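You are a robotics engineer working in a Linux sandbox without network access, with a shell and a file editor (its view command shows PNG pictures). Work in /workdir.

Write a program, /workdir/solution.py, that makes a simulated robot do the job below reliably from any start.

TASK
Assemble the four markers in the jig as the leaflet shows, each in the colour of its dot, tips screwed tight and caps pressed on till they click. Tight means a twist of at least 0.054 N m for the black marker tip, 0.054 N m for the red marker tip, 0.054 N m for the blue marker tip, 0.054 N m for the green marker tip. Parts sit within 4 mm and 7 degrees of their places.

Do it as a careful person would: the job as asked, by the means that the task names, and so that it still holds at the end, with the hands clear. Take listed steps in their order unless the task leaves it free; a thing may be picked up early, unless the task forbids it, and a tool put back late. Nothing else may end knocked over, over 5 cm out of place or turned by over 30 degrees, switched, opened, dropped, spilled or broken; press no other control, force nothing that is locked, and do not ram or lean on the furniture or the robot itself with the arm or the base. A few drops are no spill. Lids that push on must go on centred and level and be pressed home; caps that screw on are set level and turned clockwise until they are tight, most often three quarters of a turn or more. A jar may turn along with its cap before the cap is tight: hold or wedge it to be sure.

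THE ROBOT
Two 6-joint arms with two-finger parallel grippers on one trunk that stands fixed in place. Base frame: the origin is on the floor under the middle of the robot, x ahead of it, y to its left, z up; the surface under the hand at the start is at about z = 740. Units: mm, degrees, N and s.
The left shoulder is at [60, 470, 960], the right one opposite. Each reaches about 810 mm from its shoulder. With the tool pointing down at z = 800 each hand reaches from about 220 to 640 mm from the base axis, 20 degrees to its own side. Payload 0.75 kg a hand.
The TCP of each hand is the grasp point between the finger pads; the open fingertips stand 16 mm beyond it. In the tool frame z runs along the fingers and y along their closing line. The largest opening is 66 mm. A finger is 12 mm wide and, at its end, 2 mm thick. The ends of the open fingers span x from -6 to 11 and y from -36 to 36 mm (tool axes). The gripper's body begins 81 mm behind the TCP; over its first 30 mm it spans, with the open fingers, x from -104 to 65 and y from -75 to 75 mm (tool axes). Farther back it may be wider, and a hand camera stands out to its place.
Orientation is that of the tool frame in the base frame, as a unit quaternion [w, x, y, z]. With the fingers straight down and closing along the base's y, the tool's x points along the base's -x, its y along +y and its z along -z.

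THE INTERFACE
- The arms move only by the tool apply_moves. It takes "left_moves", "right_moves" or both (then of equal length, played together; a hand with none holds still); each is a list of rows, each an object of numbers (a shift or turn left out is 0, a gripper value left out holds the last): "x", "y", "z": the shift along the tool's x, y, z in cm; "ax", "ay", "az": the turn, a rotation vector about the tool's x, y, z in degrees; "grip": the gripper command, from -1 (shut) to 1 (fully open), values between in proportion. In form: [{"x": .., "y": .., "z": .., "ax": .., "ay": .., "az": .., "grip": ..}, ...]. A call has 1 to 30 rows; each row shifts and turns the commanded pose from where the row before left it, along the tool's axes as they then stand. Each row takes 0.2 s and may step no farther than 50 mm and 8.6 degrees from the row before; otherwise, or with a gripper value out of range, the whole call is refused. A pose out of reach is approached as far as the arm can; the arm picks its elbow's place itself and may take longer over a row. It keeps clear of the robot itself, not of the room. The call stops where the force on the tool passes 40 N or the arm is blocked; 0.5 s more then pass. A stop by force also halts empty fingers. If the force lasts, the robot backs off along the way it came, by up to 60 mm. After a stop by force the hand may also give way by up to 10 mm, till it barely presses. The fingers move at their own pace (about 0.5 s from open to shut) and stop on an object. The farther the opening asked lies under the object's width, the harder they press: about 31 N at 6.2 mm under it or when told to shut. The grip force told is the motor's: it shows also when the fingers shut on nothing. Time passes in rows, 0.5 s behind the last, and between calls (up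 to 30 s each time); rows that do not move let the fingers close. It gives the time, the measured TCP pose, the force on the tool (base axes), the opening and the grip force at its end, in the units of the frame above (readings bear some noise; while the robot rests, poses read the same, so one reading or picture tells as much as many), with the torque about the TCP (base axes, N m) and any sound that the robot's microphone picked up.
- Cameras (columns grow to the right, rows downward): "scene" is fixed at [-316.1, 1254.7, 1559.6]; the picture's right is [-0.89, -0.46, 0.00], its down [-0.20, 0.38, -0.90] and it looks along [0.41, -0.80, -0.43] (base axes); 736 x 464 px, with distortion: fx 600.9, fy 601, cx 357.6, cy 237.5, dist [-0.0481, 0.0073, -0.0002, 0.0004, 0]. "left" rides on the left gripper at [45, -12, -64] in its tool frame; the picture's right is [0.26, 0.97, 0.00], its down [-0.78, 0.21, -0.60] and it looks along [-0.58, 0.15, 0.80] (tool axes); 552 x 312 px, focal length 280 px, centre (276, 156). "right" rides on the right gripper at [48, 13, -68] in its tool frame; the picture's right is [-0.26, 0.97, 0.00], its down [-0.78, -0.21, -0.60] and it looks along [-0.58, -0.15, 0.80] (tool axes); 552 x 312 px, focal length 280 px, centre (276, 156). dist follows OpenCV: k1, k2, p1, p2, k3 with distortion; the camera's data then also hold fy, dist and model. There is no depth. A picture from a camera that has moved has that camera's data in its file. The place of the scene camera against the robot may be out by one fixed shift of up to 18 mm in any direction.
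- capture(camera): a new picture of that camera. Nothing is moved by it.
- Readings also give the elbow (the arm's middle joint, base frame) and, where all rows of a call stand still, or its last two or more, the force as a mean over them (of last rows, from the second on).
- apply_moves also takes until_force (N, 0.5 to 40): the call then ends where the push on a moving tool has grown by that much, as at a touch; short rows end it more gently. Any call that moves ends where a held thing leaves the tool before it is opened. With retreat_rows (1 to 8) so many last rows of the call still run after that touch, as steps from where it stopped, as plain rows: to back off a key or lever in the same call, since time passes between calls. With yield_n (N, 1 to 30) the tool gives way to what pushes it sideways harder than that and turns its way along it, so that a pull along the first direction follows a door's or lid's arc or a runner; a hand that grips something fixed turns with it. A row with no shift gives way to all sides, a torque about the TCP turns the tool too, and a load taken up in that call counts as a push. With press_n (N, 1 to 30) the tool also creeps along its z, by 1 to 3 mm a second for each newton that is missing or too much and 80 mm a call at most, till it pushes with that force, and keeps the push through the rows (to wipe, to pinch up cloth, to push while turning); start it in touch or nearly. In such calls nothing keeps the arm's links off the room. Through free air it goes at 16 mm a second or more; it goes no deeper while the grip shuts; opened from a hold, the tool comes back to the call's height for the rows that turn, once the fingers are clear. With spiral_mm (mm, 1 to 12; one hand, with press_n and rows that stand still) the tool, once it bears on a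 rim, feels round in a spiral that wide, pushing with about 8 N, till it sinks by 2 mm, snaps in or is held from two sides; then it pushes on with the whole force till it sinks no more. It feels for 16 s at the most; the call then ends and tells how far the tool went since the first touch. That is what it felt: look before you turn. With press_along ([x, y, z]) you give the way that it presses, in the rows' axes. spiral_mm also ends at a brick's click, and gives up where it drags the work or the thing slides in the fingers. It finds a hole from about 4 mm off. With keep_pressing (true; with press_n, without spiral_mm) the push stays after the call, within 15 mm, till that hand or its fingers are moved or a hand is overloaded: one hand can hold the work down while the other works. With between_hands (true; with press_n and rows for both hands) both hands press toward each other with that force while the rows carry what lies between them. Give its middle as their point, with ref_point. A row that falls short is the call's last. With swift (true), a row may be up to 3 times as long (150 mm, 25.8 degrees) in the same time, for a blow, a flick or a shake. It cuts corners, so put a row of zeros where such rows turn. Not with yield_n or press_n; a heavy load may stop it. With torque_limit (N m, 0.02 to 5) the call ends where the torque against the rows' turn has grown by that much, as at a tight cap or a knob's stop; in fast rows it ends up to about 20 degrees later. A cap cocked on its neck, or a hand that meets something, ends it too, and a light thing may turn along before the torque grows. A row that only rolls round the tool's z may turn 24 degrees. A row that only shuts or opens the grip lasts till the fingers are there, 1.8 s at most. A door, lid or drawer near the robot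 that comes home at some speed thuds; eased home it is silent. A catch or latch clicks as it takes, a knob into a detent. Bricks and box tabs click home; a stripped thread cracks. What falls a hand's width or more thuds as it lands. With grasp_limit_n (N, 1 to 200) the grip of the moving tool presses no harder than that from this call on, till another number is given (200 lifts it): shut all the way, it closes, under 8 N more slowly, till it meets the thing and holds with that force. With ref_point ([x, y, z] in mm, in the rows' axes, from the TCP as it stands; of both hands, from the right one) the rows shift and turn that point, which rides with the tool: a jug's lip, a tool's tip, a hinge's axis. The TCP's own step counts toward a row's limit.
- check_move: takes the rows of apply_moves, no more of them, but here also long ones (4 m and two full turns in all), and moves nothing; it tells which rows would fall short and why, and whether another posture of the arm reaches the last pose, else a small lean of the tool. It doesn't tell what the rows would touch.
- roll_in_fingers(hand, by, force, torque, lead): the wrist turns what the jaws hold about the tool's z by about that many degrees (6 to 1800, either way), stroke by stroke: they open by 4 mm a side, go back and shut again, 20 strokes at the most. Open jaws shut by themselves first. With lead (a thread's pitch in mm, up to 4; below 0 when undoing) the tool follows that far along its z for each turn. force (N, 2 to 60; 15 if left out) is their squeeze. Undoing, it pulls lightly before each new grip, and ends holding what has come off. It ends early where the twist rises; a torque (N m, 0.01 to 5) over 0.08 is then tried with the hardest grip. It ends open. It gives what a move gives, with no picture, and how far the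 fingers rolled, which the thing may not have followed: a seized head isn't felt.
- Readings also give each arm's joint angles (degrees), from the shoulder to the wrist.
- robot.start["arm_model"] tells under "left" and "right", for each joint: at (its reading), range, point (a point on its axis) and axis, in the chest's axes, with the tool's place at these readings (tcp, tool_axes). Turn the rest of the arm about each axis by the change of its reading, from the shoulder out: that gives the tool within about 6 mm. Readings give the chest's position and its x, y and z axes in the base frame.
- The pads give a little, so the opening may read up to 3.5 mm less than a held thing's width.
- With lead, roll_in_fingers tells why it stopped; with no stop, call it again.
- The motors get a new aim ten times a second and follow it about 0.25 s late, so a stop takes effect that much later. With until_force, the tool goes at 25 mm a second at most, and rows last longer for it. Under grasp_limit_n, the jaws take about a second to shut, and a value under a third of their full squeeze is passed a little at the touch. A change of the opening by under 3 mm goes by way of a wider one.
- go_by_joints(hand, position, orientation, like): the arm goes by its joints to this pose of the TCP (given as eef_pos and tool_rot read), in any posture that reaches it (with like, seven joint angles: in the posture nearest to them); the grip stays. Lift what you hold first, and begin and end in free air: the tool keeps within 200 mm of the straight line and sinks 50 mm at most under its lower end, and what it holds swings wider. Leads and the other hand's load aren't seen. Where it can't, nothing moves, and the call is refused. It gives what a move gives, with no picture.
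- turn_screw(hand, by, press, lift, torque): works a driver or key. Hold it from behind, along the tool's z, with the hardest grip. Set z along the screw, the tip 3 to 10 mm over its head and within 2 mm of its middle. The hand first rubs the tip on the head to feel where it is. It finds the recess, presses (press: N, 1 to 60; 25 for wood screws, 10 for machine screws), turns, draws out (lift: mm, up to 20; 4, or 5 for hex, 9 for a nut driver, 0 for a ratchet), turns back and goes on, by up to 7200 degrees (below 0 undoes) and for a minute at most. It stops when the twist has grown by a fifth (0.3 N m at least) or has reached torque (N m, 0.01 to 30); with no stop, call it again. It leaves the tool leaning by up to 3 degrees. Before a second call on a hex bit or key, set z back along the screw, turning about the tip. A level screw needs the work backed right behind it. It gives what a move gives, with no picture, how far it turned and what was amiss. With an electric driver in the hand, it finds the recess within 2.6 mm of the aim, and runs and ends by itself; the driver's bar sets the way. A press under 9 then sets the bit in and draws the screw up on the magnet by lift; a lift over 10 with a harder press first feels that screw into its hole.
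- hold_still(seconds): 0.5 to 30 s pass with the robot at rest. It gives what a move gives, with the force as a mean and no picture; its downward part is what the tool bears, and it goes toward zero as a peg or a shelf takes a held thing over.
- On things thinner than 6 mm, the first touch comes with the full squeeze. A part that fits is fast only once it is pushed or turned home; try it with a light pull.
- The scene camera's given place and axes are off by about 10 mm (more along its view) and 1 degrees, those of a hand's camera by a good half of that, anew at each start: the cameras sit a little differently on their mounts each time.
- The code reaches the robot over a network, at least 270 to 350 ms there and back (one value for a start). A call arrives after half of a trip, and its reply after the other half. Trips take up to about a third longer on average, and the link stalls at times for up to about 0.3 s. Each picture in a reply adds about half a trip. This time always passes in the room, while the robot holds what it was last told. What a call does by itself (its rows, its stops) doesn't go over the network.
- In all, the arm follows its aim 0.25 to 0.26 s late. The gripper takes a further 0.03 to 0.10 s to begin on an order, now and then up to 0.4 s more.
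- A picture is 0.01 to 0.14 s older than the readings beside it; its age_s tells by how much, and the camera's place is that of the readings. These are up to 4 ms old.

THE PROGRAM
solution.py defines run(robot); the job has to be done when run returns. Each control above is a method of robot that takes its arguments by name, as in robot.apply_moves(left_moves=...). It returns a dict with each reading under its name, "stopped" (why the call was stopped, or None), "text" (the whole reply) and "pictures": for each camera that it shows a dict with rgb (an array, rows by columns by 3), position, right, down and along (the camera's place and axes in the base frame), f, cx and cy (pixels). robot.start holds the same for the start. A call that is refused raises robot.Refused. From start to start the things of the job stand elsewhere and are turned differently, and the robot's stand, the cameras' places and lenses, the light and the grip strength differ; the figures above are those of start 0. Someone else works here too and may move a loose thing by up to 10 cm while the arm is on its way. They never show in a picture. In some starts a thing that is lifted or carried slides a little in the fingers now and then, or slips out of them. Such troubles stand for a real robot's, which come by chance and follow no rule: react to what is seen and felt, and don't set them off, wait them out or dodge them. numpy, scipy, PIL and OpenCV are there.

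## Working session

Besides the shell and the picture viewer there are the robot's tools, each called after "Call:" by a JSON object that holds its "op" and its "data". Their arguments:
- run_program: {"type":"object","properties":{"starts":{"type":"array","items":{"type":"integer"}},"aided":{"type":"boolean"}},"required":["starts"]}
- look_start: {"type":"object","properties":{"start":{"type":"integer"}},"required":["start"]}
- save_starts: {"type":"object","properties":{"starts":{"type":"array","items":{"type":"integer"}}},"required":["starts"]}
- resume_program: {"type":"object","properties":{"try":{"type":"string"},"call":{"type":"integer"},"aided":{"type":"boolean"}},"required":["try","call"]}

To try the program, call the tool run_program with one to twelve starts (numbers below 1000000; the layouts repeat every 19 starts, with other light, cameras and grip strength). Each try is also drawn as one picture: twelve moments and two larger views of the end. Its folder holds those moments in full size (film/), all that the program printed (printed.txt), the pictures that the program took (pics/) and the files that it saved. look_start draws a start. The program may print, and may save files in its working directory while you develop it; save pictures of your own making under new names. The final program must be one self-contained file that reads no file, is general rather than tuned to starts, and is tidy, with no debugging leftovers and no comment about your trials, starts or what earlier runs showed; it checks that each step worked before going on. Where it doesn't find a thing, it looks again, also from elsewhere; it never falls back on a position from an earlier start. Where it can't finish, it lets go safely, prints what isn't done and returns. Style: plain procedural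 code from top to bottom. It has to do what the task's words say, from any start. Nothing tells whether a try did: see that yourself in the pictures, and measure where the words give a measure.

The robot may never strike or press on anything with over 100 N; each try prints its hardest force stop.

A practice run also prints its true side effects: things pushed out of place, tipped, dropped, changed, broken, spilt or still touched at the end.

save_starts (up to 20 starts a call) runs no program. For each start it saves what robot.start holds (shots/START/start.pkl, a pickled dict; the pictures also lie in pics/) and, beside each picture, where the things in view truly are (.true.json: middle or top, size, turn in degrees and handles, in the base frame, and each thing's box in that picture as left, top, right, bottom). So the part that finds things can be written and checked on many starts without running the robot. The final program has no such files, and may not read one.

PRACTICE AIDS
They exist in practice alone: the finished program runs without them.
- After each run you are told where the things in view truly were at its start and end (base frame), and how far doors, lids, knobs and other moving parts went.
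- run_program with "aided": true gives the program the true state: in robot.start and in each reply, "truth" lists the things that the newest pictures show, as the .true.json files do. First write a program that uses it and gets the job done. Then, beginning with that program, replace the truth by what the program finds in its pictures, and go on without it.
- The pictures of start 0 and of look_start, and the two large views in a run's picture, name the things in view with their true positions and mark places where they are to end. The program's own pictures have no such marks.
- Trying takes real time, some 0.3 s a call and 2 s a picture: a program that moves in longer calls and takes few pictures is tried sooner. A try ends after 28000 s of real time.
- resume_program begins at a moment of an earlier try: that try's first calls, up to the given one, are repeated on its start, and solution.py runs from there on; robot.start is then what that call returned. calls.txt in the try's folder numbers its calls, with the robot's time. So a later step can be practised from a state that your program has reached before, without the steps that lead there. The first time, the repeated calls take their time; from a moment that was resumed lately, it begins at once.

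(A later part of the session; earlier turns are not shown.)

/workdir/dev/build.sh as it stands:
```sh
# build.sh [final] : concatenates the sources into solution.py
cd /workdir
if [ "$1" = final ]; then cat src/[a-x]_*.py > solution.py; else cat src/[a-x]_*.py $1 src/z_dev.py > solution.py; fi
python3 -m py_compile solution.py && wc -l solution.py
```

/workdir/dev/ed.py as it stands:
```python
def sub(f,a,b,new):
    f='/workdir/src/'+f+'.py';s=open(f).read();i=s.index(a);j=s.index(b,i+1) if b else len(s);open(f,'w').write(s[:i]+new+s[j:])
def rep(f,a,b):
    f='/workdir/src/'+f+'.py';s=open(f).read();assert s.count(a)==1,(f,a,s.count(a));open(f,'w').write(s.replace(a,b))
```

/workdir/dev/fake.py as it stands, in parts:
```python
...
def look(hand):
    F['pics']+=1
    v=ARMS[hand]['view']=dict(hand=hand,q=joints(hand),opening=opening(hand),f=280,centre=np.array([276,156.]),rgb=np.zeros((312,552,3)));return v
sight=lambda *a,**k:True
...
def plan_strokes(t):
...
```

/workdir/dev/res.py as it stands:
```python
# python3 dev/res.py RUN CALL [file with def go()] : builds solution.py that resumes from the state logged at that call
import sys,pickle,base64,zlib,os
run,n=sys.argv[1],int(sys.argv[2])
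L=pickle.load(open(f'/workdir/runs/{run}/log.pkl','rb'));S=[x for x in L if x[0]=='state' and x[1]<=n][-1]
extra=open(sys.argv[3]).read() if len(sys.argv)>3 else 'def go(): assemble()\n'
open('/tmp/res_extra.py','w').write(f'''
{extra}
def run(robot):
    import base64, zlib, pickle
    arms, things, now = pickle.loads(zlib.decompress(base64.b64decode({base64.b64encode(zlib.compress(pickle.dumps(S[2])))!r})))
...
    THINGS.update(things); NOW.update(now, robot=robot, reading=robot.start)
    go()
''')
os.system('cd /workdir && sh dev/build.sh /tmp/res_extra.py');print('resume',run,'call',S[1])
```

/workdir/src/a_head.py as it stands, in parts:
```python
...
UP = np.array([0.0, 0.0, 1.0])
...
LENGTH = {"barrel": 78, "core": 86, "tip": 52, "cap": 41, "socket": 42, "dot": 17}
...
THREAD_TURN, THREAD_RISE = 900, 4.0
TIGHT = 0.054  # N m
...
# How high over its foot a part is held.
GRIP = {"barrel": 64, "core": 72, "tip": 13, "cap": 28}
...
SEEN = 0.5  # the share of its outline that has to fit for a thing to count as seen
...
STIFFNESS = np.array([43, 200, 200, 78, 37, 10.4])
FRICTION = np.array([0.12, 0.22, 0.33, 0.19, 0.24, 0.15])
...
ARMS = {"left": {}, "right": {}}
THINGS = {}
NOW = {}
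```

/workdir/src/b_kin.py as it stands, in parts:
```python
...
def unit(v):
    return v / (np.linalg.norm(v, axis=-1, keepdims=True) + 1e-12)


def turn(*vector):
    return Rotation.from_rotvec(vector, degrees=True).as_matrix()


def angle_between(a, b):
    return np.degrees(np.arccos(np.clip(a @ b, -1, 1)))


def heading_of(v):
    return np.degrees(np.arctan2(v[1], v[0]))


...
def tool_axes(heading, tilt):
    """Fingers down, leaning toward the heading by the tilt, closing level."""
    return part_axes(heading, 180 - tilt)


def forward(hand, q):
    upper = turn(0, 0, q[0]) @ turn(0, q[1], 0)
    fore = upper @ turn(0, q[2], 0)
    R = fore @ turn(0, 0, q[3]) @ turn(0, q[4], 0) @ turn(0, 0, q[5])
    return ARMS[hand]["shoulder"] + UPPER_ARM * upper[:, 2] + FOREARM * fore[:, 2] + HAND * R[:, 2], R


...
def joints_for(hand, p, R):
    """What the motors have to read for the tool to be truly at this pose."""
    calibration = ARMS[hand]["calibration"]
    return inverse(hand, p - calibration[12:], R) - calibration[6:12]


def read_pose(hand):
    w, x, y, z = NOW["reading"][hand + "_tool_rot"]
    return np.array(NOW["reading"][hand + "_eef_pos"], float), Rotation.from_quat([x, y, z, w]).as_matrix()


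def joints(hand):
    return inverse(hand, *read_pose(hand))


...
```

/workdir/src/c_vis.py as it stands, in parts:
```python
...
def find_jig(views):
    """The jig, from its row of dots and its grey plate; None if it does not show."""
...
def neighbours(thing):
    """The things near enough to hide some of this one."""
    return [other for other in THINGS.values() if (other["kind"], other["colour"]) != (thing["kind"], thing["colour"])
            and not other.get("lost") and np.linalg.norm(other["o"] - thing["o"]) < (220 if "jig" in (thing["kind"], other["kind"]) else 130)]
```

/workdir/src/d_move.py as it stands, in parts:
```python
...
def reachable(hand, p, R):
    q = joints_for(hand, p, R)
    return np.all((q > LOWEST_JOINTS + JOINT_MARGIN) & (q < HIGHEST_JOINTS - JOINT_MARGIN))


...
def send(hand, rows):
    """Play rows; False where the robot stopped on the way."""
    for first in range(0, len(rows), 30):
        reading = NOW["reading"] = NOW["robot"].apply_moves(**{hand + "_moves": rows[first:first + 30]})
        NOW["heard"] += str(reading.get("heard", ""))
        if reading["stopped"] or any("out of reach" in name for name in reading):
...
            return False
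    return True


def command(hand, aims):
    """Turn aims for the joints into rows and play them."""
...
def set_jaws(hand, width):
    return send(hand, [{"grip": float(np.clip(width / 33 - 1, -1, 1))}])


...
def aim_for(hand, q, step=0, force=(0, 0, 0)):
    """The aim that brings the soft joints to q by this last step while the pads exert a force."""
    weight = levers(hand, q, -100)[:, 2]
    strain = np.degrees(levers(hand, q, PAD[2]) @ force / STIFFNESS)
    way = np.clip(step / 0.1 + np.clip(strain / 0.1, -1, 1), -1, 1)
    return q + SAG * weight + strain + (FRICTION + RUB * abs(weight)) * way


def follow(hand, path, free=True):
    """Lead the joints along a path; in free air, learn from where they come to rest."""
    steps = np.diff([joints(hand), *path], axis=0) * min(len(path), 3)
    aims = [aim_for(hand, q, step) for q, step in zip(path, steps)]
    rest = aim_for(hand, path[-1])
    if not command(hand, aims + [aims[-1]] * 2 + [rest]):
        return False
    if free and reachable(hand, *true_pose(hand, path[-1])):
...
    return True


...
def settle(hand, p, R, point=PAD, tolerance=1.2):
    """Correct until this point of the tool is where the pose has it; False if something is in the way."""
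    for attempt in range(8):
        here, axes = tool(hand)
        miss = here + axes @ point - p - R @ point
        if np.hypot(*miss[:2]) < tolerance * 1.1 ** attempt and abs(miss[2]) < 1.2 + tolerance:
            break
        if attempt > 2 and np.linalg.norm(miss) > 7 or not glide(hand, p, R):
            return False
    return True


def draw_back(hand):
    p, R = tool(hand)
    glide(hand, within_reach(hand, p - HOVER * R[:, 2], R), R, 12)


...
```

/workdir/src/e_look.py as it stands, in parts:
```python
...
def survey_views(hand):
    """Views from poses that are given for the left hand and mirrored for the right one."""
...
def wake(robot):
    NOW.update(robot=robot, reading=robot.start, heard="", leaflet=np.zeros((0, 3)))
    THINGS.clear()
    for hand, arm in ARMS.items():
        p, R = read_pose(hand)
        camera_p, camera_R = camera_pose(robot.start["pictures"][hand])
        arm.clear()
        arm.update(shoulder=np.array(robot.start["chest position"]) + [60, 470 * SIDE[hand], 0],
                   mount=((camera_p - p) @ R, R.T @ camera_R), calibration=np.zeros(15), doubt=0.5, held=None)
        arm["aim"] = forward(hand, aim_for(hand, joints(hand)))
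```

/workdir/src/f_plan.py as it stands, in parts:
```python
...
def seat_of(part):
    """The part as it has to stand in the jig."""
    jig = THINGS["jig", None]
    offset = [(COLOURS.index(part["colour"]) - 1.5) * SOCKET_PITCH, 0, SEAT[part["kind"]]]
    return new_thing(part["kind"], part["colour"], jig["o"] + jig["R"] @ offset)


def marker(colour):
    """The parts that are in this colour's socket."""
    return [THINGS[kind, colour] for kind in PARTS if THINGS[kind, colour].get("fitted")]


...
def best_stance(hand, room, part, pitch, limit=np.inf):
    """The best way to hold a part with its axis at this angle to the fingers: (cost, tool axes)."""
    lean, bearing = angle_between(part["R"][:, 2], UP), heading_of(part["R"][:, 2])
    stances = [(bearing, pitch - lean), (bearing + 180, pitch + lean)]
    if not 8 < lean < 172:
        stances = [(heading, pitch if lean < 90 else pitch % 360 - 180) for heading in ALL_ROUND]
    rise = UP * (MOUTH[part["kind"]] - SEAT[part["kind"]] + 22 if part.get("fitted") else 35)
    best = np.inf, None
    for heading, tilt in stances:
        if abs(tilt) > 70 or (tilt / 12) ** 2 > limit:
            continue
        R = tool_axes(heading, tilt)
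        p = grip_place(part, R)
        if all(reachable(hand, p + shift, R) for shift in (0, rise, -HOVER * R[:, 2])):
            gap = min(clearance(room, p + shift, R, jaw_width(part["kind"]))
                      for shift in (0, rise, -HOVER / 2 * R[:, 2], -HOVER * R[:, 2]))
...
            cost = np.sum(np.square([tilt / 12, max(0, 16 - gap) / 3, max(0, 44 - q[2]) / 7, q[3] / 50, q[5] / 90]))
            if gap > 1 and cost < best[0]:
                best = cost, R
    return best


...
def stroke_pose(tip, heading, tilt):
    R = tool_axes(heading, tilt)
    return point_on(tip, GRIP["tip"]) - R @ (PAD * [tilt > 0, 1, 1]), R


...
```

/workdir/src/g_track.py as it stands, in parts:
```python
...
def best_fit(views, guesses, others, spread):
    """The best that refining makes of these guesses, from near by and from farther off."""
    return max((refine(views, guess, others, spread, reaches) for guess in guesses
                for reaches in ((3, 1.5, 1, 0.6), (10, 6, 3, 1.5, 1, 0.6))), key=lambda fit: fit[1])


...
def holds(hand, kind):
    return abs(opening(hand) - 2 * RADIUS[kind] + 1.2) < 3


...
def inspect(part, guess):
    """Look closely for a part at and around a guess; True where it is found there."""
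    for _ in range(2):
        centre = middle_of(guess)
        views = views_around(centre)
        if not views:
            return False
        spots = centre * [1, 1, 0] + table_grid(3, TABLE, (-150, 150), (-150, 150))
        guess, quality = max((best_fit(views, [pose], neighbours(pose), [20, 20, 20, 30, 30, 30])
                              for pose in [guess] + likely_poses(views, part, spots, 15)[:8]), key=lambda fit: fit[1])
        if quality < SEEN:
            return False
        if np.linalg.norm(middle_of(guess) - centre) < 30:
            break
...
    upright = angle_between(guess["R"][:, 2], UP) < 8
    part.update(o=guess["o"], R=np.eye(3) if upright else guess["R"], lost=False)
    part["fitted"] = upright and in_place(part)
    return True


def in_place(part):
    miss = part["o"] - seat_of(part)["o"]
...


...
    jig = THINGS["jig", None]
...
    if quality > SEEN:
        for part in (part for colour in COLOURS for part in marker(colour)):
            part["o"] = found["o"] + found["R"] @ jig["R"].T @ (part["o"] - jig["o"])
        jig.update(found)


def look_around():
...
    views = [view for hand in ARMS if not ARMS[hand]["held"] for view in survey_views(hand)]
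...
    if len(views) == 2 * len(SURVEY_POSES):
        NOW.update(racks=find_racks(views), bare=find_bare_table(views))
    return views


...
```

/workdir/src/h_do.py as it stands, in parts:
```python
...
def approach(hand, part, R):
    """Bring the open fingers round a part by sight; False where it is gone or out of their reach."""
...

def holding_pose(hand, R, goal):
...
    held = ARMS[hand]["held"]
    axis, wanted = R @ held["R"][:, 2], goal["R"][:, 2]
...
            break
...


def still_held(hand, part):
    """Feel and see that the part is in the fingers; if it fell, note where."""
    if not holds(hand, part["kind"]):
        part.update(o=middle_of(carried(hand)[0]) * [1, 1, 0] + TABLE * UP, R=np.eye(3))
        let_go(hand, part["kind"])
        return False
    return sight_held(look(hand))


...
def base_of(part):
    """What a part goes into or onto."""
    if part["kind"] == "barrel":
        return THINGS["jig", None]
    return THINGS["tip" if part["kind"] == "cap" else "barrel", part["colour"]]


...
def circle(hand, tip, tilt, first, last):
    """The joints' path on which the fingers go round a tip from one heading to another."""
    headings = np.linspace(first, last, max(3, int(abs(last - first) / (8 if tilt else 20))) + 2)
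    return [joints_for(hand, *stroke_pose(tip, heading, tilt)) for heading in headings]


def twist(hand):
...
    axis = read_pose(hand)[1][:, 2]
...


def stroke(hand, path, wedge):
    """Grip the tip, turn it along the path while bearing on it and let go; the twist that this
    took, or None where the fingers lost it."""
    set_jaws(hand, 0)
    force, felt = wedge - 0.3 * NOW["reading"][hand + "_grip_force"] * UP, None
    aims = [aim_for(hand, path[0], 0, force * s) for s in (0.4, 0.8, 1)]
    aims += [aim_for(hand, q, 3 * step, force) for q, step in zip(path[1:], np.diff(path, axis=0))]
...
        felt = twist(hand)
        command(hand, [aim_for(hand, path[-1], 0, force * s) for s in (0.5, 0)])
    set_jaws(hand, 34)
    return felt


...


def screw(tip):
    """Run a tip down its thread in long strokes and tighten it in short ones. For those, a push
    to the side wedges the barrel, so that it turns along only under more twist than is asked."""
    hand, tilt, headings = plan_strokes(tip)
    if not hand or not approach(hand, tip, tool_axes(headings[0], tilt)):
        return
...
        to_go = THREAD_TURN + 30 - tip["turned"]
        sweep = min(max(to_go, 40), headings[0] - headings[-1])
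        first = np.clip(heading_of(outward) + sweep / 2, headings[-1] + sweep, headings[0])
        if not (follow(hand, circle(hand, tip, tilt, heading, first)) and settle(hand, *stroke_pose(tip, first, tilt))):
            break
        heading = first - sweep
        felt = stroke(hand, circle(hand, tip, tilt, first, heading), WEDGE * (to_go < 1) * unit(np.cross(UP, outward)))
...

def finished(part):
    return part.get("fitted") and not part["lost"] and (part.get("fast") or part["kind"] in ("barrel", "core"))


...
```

```bash
cd /workdir && python3 - <<'E'
exec(open('dev/ed.py').read())
sub('h_do','def twist(','def finished(','''def twist(hand):
    """The torque (N m) against a clockwise turn, as the last joint feels it, less its friction."""
    axis = read_pose(hand)[1][:, 2]
    return NOW["reading"][hand + "_moment"] @ axis / axis[2] - np.radians(FRICTION[5]) * STIFFNESS[5]


def stroke(hand, path, wedge):
    """Grip the tip, turn it along the path while bearing on it and let go; the twist that this
    took, or None where the fingers lost it."""
    set_jaws(hand, 0)
    force, felt = wedge - 0.3 * NOW["reading"][hand + "_grip_force"] * UP, None
    aims = [aim_for(hand, path[0], 0, force * s) for s in (0.4, 0.8, 1)]
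    aims += [aim_for(hand, q, 3 * step, force) for q, step in zip(path[1:], np.diff(path, axis=0))]
    if holds(hand, "tip") and command(hand, aims):
        felt = twist(hand)
        command(hand, [aim_for(hand, path[-1], 0, force * s) for s in (0.5, 0)])
    set_jaws(hand, 34)
    return felt


def thread_gap(view, tip):
    """How far a tip is seen to stand over its barrel."""
    barrel, tip = (best_fit([view], [part], neighbours(part), [10, 10, 5, 0, 0, 0])[0] for part in (base_of(tip), tip))
    return np.clip(tip["o"][2] - barrel["o"][2] - LENGTH["barrel"], 0, THREAD_RISE)


def screw(tip):
    """Run a tip down its thread in long strokes and tighten it in short ones. For those, a push
    to the side wedges the barrel, so that it turns along only under more twist than is asked."""
    hand, tilt, headings = plan_strokes(tip)
    if not hand or not approach(hand, tip, tool_axes(headings[0], tilt)):
        return
    outward, heading, twists = tip["o"] - ARMS[hand]["shoulder"], headings[0], []
    while not tip["lost"]:
        to_go = THREAD_TURN + 30 - tip["turned"]
        sweep = min(max(to_go, 40), headings[0] - headings[-1])
        first = np.clip(heading_of(outward) + sweep / 2, headings[-1] + sweep, headings[0])
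        if not (follow(hand, circle(hand, tip, tilt, heading, first)) and settle(hand, *stroke_pose(tip, first, tilt))):
            break
        heading = first - sweep
        felt = stroke(hand, circle(hand, tip, tilt, first, heading), WEDGE * (to_go < 1) * unit(np.cross(UP, outward)))
        if felt is None:
            break
        twists += [felt] if to_go < 1 else []
        tip["o"] = tip["o"] - UP * THREAD_RISE * np.clip(THREAD_TURN - tip["turned"], 0, sweep) / THREAD_TURN
        tip["turned"] += sweep
        tip["lost"] = not sight(look(hand), tip)
        if len(twists) > 2 and np.mean(twists[-3:]) > 1.3 * TIGHT or len(twists) > 7:
            gap = thread_gap(ARMS[hand]["view"], tip)
            tip.update(fast=gap < 0.6 * THREAD_RISE, turned=THREAD_TURN * (1 - gap / THREAD_RISE))
            break
    draw_back(hand)


''')
rep('a_head','WEDGE = 1.5  # N\n','WEDGE = 2.4  # N\n')
sub('h_do','def holding_pose(','def still_held(','''def holding_pose(hand, R, goal):
    """The tool pose that has the held part in the goal's pose, turned from R as far as the arm can."""
    held = ARMS[hand]["held"]
    axis, wanted = R @ held["R"][:, 2], goal["R"][:, 2]
    for angle in np.linspace(angle_between(axis, wanted), 0, 6):
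        axes = turn(*unit(np.cross(axis, wanted)) * angle) @ R
        if reachable(hand, goal["o"] - axes @ held["o"], axes):
            break
    return goal["o"] - axes @ held["o"], axes


''')
rep('f_plan','''            q = joints_for(hand, p, R)
            cost = np.sum(np.square([tilt / 12, max(0, 16 - gap) / 3, max(0, 40 - q[2]) / 10,''','''            q = joints_for(hand, p + rise, R)
            cost = np.sum(np.square([tilt / 12, max(0, 16 - gap) / 3, max(0, 44 - q[2]) / 7,''')
rep('d_move','''            ARMS[hand]["aim"] = read_pose(hand)
''','''            ARMS[hand].update(aim=read_pose(hand), doubt=1)
''')
rep('d_move','''        ARMS[hand]["aim"] = forward(hand, rest - 0.25 * np.clip(path[-1] - joints(hand), -1, 1))
''','''        doubt = ARMS[hand]["doubt"]
        miss = np.clip(path[-1] - joints(hand), -4 * doubt, 4 * doubt)
        ARMS[hand].update(aim=forward(hand, rest - doubt * miss), doubt=max(doubt / 2, 0.25))
''')
rep('e_look','calibration=np.zeros(15), held=None)','calibration=np.zeros(15), doubt=0.5, held=None)')
rep('d_move','attempt > 1 and np.linalg.norm(miss) > 7 or','attempt > 2 and np.linalg.norm(miss) > 7 or')
sub('g_track','    upright = angle_between(guess','    if len(views) == 2 *','''    follow_jig(views, [THINGS["jig", None]])
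    upright = angle_between(guess["R"][:, 2], UP) < 8
    part.update(o=guess["o"], R=np.eye(3) if upright else guess["R"], lost=False)
    part["fitted"] = upright and in_place(part)
    return True


def in_place(part):
    miss = part["o"] - seat_of(part)["o"]
    return np.hypot(*miss[:2]) < 16 and abs(miss[2] - 2) < 6


def follow_jig(views, guesses):
    """Move the jig, and what is in it, to where these views show it."""
    jig = THINGS["jig", None]
    found, quality = best_fit(views, guesses, neighbours(jig), [20, 20, 0, 0, 0, 10])
    if quality > SEEN:
        for part in (part for colour in COLOURS for part in marker(colour)):
            part["o"] = found["o"] + found["R"] @ jig["R"].T @ (part["o"] - jig["o"])
        jig.update(found)


def look_around():
    """Look over the table again with the free hands."""
    views = [view for hand in ARMS if not ARMS[hand]["held"] for view in survey_views(hand)]
    follow_jig(views, [THINGS["jig", None], find_jig(views) or THINGS["jig", None]])
''')
E
sed -i 's/for h in ARMS: ARMS\[h\].update(arms\[h\])/for h in ARMS: ARMS[h].update(dict(doubt=.25), **arms[h])/' dev/res.py
cat dev/fake.py dev/fakeall.sh; sh dev/build.sh; sh dev/fakeall.sh 2>&1 | cut -c1-220
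```

```text
# a kinematic stand-in for the robot, with the true layout in place of vision: finds crashes, reach and clearance faults
import sys,glob,pickle,types,time,traceback
for f in sorted(glob.glob('/workdir/src/[a-x]_*.py')): exec(compile(open(f).read(),f,'exec'))
np.set_printoptions(suppress=True,linewidth=220,precision=1)
TRUTH=pickle.load(open('/workdir/dev/truth.pkl','rb'))
try: LEAF=pickle.load(open('/workdir/dev/leaf.pkl','rb'))
except Exception: LEAF={}
F={}
def apply_moves(**kw):
    (k,rows),=kw.items();h=k[:-6];r=dict(F['r']);p,R=F[h];assert 0<len(rows)<=30
    for row in rows:
        d=np.array([row.get(a,0) for a in 'xyz'])*10;s=np.array([row.get(a,0) for a in ('ax','ay','az')],float)
        assert np.linalg.norm(d)<=50 and (np.linalg.norm(s)<=8.6 or (not d.any() and not s[:2].any() and abs(s[2])<=24)),row
        q0=inverse(h,p,R);p=p+R@d;R=R@turn(*s);q=inverse(h,p,R);F['t']+=.2
        if abs(q-q0).max()>30 or q[2]<8 or q[4]<6: F['warn'].append(f'joints {F["now"]} {q0} {q}')
        if 'grip' in row: r[h+'_grip_width']=max(33*(row['grip']+1),2*RADIUS[F['now'][0]]-1.2)
        if 'racks' in NOW:
            if F.get('key')!=(key:=str([(t.get('lost'),t.get('fitted')) for t in THINGS.values()])+str(F['now'])): F['key']=key;F['room']=obstacles(THINGS[F['now']],*marker(F['now'][1]))
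            c=clearance(F['room'],*forward(h,q),r[h+'_grip_width'])
            if c<F['c'][0]: F['c']=(round(c,1),F['now'])
    F[h]=(p,R);F['t']+=.9;F['n']+=1;q=q1=inverse(h,p,R)
    p,R=forward(h,q1);x=Rotation.from_matrix(R).as_quat();r[h+'_eef_pos']=p.round(1);r[h+'_tool_rot']=x[[3,0,1,2]].round(3);r[h+'_moment']=[0,0,.11];r['heard']='snap';F['r']=r
    return r
def look(hand):
    F['pics']+=1
    v=ARMS[hand]['view']=dict(hand=hand,q=joints(hand),opening=opening(hand),f=280,centre=np.array([276,156.]),rgb=np.zeros((312,552,3)));return v
sight=lambda *a,**k:True
sight_held=lambda *a,**k:True
def survey():
    for h in ARMS:
        survey_views(h)
    T=TRUTH[F['s']];rk=[np.zeros((0,3))]
    for n,t in T.items():
        w=n.split()
        if w[-1]=='jig': THINGS['jig',None]=new_thing('jig',None,[*t['centre'][:2],TABLE],turn(0,0,t['yaw']))
        elif w[-1] in PARTS: THINGS[w[-1],w[0]]=dict(new_thing(w[-1],w[0],[*t['centre'][:2],resting_height(w[-1])]),lost=False,fitted=False,fast=False,turned=0)
    for k in PARTS:
        for i,c in enumerate(COLOURS): THINGS.setdefault((k,c),dict(new_thing(k,c,[300+60*i,650*(1 if k in PARTS[:2] else -1),TABLE]),lost=False,fitted=False,fast=False,turned=0))
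    lf,rk,bare=LEAF.get(F['s'],(np.array([[900.,0,740]]),np.zeros((0,3)),table_grid(15,TABLE,(290,600),(-130,131))))
    NOW.update(leaflet=lf,racks=rk,bare=bare)
_pc=plan_move;_ps=plan_strokes;STIFFNESS=STIFFNESS*1000;SAG=SAG*0;FRICTION=FRICTION*0;RUB=RUB*0
def plan_move(part,*a):
    F['now']=(part['kind'],part['colour']);r=_pc(part,*a);F['o'].append(f"{'' if r[3].get('fitted') else '*'}{r[0][0]}{angle_between(-r[2][:,2],UP):.0f}" if r[0] else 'X');return r
_fe=fetch_early
def fetch_early(part):
    F['now']=(part['kind'],part['colour']);n=F['n'];_fe(part)
    if F['n']>n: F['o'].append('EARLY-'+'-'.join(F['now']))
def plan_strokes(t):
    r=_ps(t);F['o'].append(f"[{r[0][0]}{r[1]}:{r[2][0]-r[2][-1]:.0f}]" if r[0] else '[X]');return r
if __name__=='__main__':
  for s in map(int,sys.argv[1:]):
    st=pickle.load(open(f'/workdir/shots/{s}/start.pkl','rb'));F.update(r=st,s=s,t=0,n=0,pics=0,o=[],warn=[],now=('barrel','black'),c=(99,),key=None);NOW.clear();NOW['reading']=st
    for h in ARMS: F[h]=read_pose(h)
    t=time.time()
    try: run(types.SimpleNamespace(start=st,apply_moves=apply_moves,Refused=KeyboardInterrupt))
    except Exception: traceback.print_exc()
    print(s,f"cpu {time.time()-t:.0f} t {F['t']:.0f} calls {F['n']} pics {F['pics']}",F['c'],*F['o'],len(F['warn']),F['warn'][:1],flush=True)
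export OMP_NUM_THREADS=1 OPENBLAS_NUM_THREADS=1; (python3 dev/fake.py 0 1 2 3 4 5 6 7 8 9 > /tmp/a.txt 2>&1 & python3 dev/fake.py 10 11 12 13 14 15 16 17 18 > /tmp/b.txt 2>&1; wait); cat /tmp/a.txt /tmp/b.txt | sed 's/np.float64//' | grep -v '^  ' | cut -c1-330
1493 solution.py
Traceback (most recent call last):
KeyError: 'p'
0 cpu 6 t 601 calls 234 pics 82 ((15.2), ('core', 'black')) l10 r20 *l0 r5 r0 l15 l25 *l0 r0 *l0 r0 r20 [l15:150] 0 []
Traceback (most recent call last):
KeyError: 'p'
1 cpu 5 t 490 calls 194 pics 73 ((14.9), ('core', 'blue')) l10 l25 l5 l0 l15 l30 l0 l0 r20 [l15:150] 0 []
Traceback (most recent call last):
KeyError: 'p'
2 cpu 6 t 515 calls 205 pics 76 ((17.4), ('core', 'green')) l10 l10 l25 l10 l15 l5 l0 l0 *r10 l10 [l10:140] 0 []
Traceback (most recent call last):
KeyError: 'p'
3 cpu 6 t 580 calls 230 pics 82 ((16.1), ('tip', 'blue')) EARLY-cap-black l20 l5 *l0 r5 l0 l25 l10 *l0 r5 l0 r10 [r10:150] 0 []
Traceback (most recent call last):
KeyError: 'p'
4 cpu 11 t 542 calls 219 pics 79 ((11.1), ('cap', 'black')) EARLY-cap-black l35 l20 l5 l10 l40 l20 l5 l0 r25 [r40:100] 0 []
Traceback (most recent call last):
KeyError: 'p'
5 cpu 6 t 574 calls 229 pics 81 ((15.2), ('barrel', 'red')) l25 l15 *l0 r5 l5 l30 l20 *l0 r10 l5 r20 [r25:110] 0 []
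Traceback (most recent call last):
KeyError: 'p'
6 cpu 6 t 596 calls 235 pics 83 ((16.5), ('core', 'black')) EARLY-cap-blue l15 l5 l30 r20 l20 l5 *l5 r5 *l5 r0 r15 [r20:130] 0 []
Traceback (most recent call last):
KeyError: 'p'
7 cpu 6 t 497 calls 198 pics 74 ((14.2), ('core', 'green')) l15 l0 l25 l35 l15 l10 l30 l5 r10 [r10:130] 0 []
Traceback (most recent call last):
KeyError: 'p'
8 cpu 6 t 593 calls 235 pics 83 ((15.5), ('core', 'black')) l15 l10 l30 *l0 r0 l20 l5 *l0 r5 *l0 r0 r15 [r20:130] 0 []
Traceback (most recent call last):
KeyError: 'p'
9 cpu 6 t 580 calls 231 pics 81 ((15.2), ('core', 'blue')) l20 *l0 r15 l20 l0 l20 *l0 r15 l10 l0 r25 [l25:110] 0 []
Traceback (most recent call last):
KeyError: 'p'
10 cpu 22 t 735 calls 317 pics 99 ((15.3), ('core', 'green')) r45 *l0 r30 l30 l20 *l0 r50 *l0 r30 l30 l25 r45 [r50:40] 0 []
Traceback (most recent call last):
KeyError: 'p'
11 cpu 11 t 636 calls 253 pics 86 ((16.0), ('core', 'black')) l30 l20 r30 *l15 r5 l35 l25 *l0 r20 *l0 r10 r30 [l40:90] 0 []
Traceback (most recent call last):
KeyError: 'p'
12 cpu 7 t 589 calls 235 pics 83 ((14.8), ('core', 'red')) l15 l5 l30 *l0 r0 l20 l5 *l0 r5 *l0 r0 r25 [r20:130] 0 []
Traceback (most recent call last):
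KeyError: 'p'
13 cpu 7 t 601 calls 233 pics 82 ((13.4), ('barrel', 'blue')) l30 l25 r30 *l0 r0 l15 l30 *l0 r0 *l0 r0 r20 [l15:150] 0 []
Traceback (most recent call last):
KeyError: 'p'
14 cpu 6 t 604 calls 237 pics 83 ((17.7), ('core', 'red')) l15 l5 r20 *l0 r0 l20 l5 *l0 r5 *l5 r0 r15 [r20:130] 0 []
Traceback (most recent call last):
KeyError: 'p'
15 cpu 6 t 594 calls 235 pics 83 ((11.2), ('tip', 'red')) EARLY-cap-blue l15 l5 l30 r0 l20 l5 *l0 r5 *l0 r0 r20 [r20:130] 0 []
Traceback (most recent call last):
KeyError: 'p'
16 cpu 5 t 503 calls 203 pics 75 ((14.8), ('core', 'red')) l25 l20 l20 l20 l30 l25 l20 l20 r20 [r35:110] 0 []
Traceback (most recent call last):
KeyError: 'p'
17 cpu 5 t 430 calls 173 pics 69 ((16.8), ('core', 'green')) l15 l0 l25 l10 l15 l5 l30 l0 r5 [r0:310] 0 []
Traceback (most recent call last):
KeyError: 'p'
18 cpu 6 t 564 calls 224 pics 80 ((13.5), ('barrel', 'red')) l15 l15 l30 r30 l20 l5 *l5 r5 *l5 r0 r15 [r20:130] 0 []
```

```bash
cd /workdir && sed -i 's/^sight_held=lambda.*/sight_held=lambda *a,**k:True\nthread_gap=lambda *a:0/' dev/fake.py && sh dev/fakeall.sh 2>&1 | cut -c1-260; sh dev/build.sh
```

```text
0 cpu 7 t 1059 calls 434 pics 141 ((15.2), ('core', 'black')) l10 r20 *l0 r5 r0 l15 l25 *l0 r0 *l0 r0 r20 [l15:150] r5 [r0:310] r0 [r0:310] r0 [r0:310] r25 r10 r0 r0 0 []
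1 cpu 8 t 1080 calls 436 pics 141 ((14.4), ('tip', 'red')) l10 l25 l5 l0 l15 l30 l0 l0 r20 [l15:150] r5 [r0:310] l10 [l0:310] *r0 l0 [l0:310] r20 r10 *r0 l5 *r0 l0 0 []
2 cpu 9 t 1077 calls 436 pics 141 ((17.4), ('core', 'green')) l10 l10 l25 l10 l15 l5 l0 l0 *r10 l10 [l10:140] *r0 l0 [l0:310] r30 [l0:310] r20 [l0:310] *r0 l15 l15 l25 r35 0 []
3 cpu 8 t 1097 calls 446 pics 144 ((13.7), ('tip', 'red')) EARLY-cap-black l20 l5 *l0 r5 l0 l25 l10 *l0 r5 l0 r10 [r10:150] r25 [l0:310] r0 [r0:310] *r5 l0 [l0:310] r15 r25 r0 l0 0 []
4 cpu 14 t 1174 calls 486 pics 153 ((11.1), ('cap', 'black')) EARLY-cap-black l35 l20 l5 l10 l40 l20 l5 l0 r25 [r40:100] *r10 l20 [l25:110] l10 [l0:310] l0 [l0:310] r30 r40 *r0 l5 *r0 l0 0 []
5 cpu 10 t 1215 calls 493 pics 154 ((11.0), ('tip', 'green')) l25 l15 *l0 r5 l5 l30 l20 *l0 r10 l5 r20 [r25:110] *r0 l15 [l20:130] r15 [r0:310] *r20 l5 [l0:310] r25 l25 r10 *r0 l5 0 []
6 cpu 8 t 1086 calls 446 pics 145 ((16.5), ('core', 'black')) EARLY-cap-blue l15 l5 l30 r20 l20 l5 *l5 r5 *l5 r0 r15 [r20:130] *r5 l5 [l0:310] r5 [r0:310] r0 [r0:310] r15 r30 r5 r0 0 []
7 cpu 8 t 1040 calls 425 pics 139 ((11.7), ('tip', 'red')) l15 l0 l25 l35 l15 l10 l30 l5 r10 [r10:130] r25 [l0:310] r10 [r0:310] *r25 l0 [l0:310] r15 r30 r5 *r0 l0 0 []
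8 cpu 8 t 1072 calls 437 pics 142 ((9.9), ('tip', 'black')) l15 l10 l30 *l0 r0 l20 l5 *l0 r5 *l0 r0 r15 [r20:130] l15 [l0:310] r5 [r0:310] r35 [r0:310] r15 l30 r5 r0 0 []
9 cpu 10 t 1226 calls 496 pics 154 ((11.7), ('cap', 'blue')) l20 *l0 r15 l20 l0 l20 *l0 r15 l10 l0 r25 [l25:110] r15 [r15:120] *r5 l5 [l0:310] *r0 l0 [l0:310] l35 r15 l15 *r10 l0 0 []
10 cpu 23 t 1338 calls 577 pics 170 ((13.2), ('cap', 'green')) r45 *l0 r30 l30 l20 *l0 r50 *l0 r30 l30 l25 r45 [r50:40] r30 [r45:100] r15 [r15:120] r0 [r0:310] r50 r30 r15 r5 0 []
11 cpu 13 t 1320 calls 535 pics 162 ((12.2), ('tip', 'black')) l30 l20 r30 *l15 r5 l35 l25 *l0 r20 *l0 r10 r30 [l40:90] *r0 l20 [l30:110] r20 [r25:120] r5 [r0:310] l35 *r20 l25 r20 r10 0 []
12 cpu 8 t 1086 calls 447 pics 145 ((14.8), ('core', 'red')) l15 l5 l30 *l0 r0 l20 l5 *l0 r5 *l0 r0 r25 [r20:130] *r15 l5 [l0:310] r25 [r0:310] r10 [r0:310] r15 r30 r5 r0 0 []
13 cpu 8 t 1062 calls 432 pics 141 ((13.4), ('barrel', 'blue')) l30 l25 r30 *l0 r0 l15 l30 *l0 r0 *l0 r0 r20 [l15:150] r15 [r0:310] r0 [r0:310] r0 [r0:310] r20 r10 r0 r0 0 []
14 cpu 8 t 1107 calls 450 pics 145 ((13.6), ('cap', 'red')) l15 l5 r20 *l0 r0 l20 l5 *l0 r5 *l5 r0 r15 [r20:130] *r0 l5 [l0:310] r15 [r0:310] r0 [r0:310] r15 l30 r5 r0 0 []
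15 cpu 8 t 1100 calls 449 pics 145 ((11.2), ('tip', 'red')) EARLY-cap-blue l15 l5 l30 r0 l20 l5 *l0 r5 *l0 r0 r20 [r20:130] *r0 l5 [l0:310] r5 [r0:310] r0 [r0:310] r20 l25 r5 r15 0 []
16 cpu 6 t 963 calls 402 pics 134 ((14.8), ('core', 'red')) l25 l20 l20 l20 l30 l25 l20 l20 r20 [r35:110] r5 [r0:310] r0 [r0:310] r0 [r0:310] r25 r10 r0 r0 0 []
17 cpu 7 t 944 calls 388 pics 131 ((10.9), ('tip', 'green')) l15 l0 l25 l10 l15 l5 l30 l0 r5 [r0:310] r15 [l0:310] r20 [r0:310] *r0 l0 [l0:310] r10 r20 r0 l30 0 []
18 cpu 8 t 1099 calls 448 pics 145 ((13.5), ('barrel', 'red')) l15 l15 l30 r30 l20 l5 *l5 r5 *l5 r0 r15 [r20:130] *r0 l5 [l0:310] r5 [r0:310] r15 [r0:310] r15 *r0 l5 r15 r0 0 []
1493 solution.py
```

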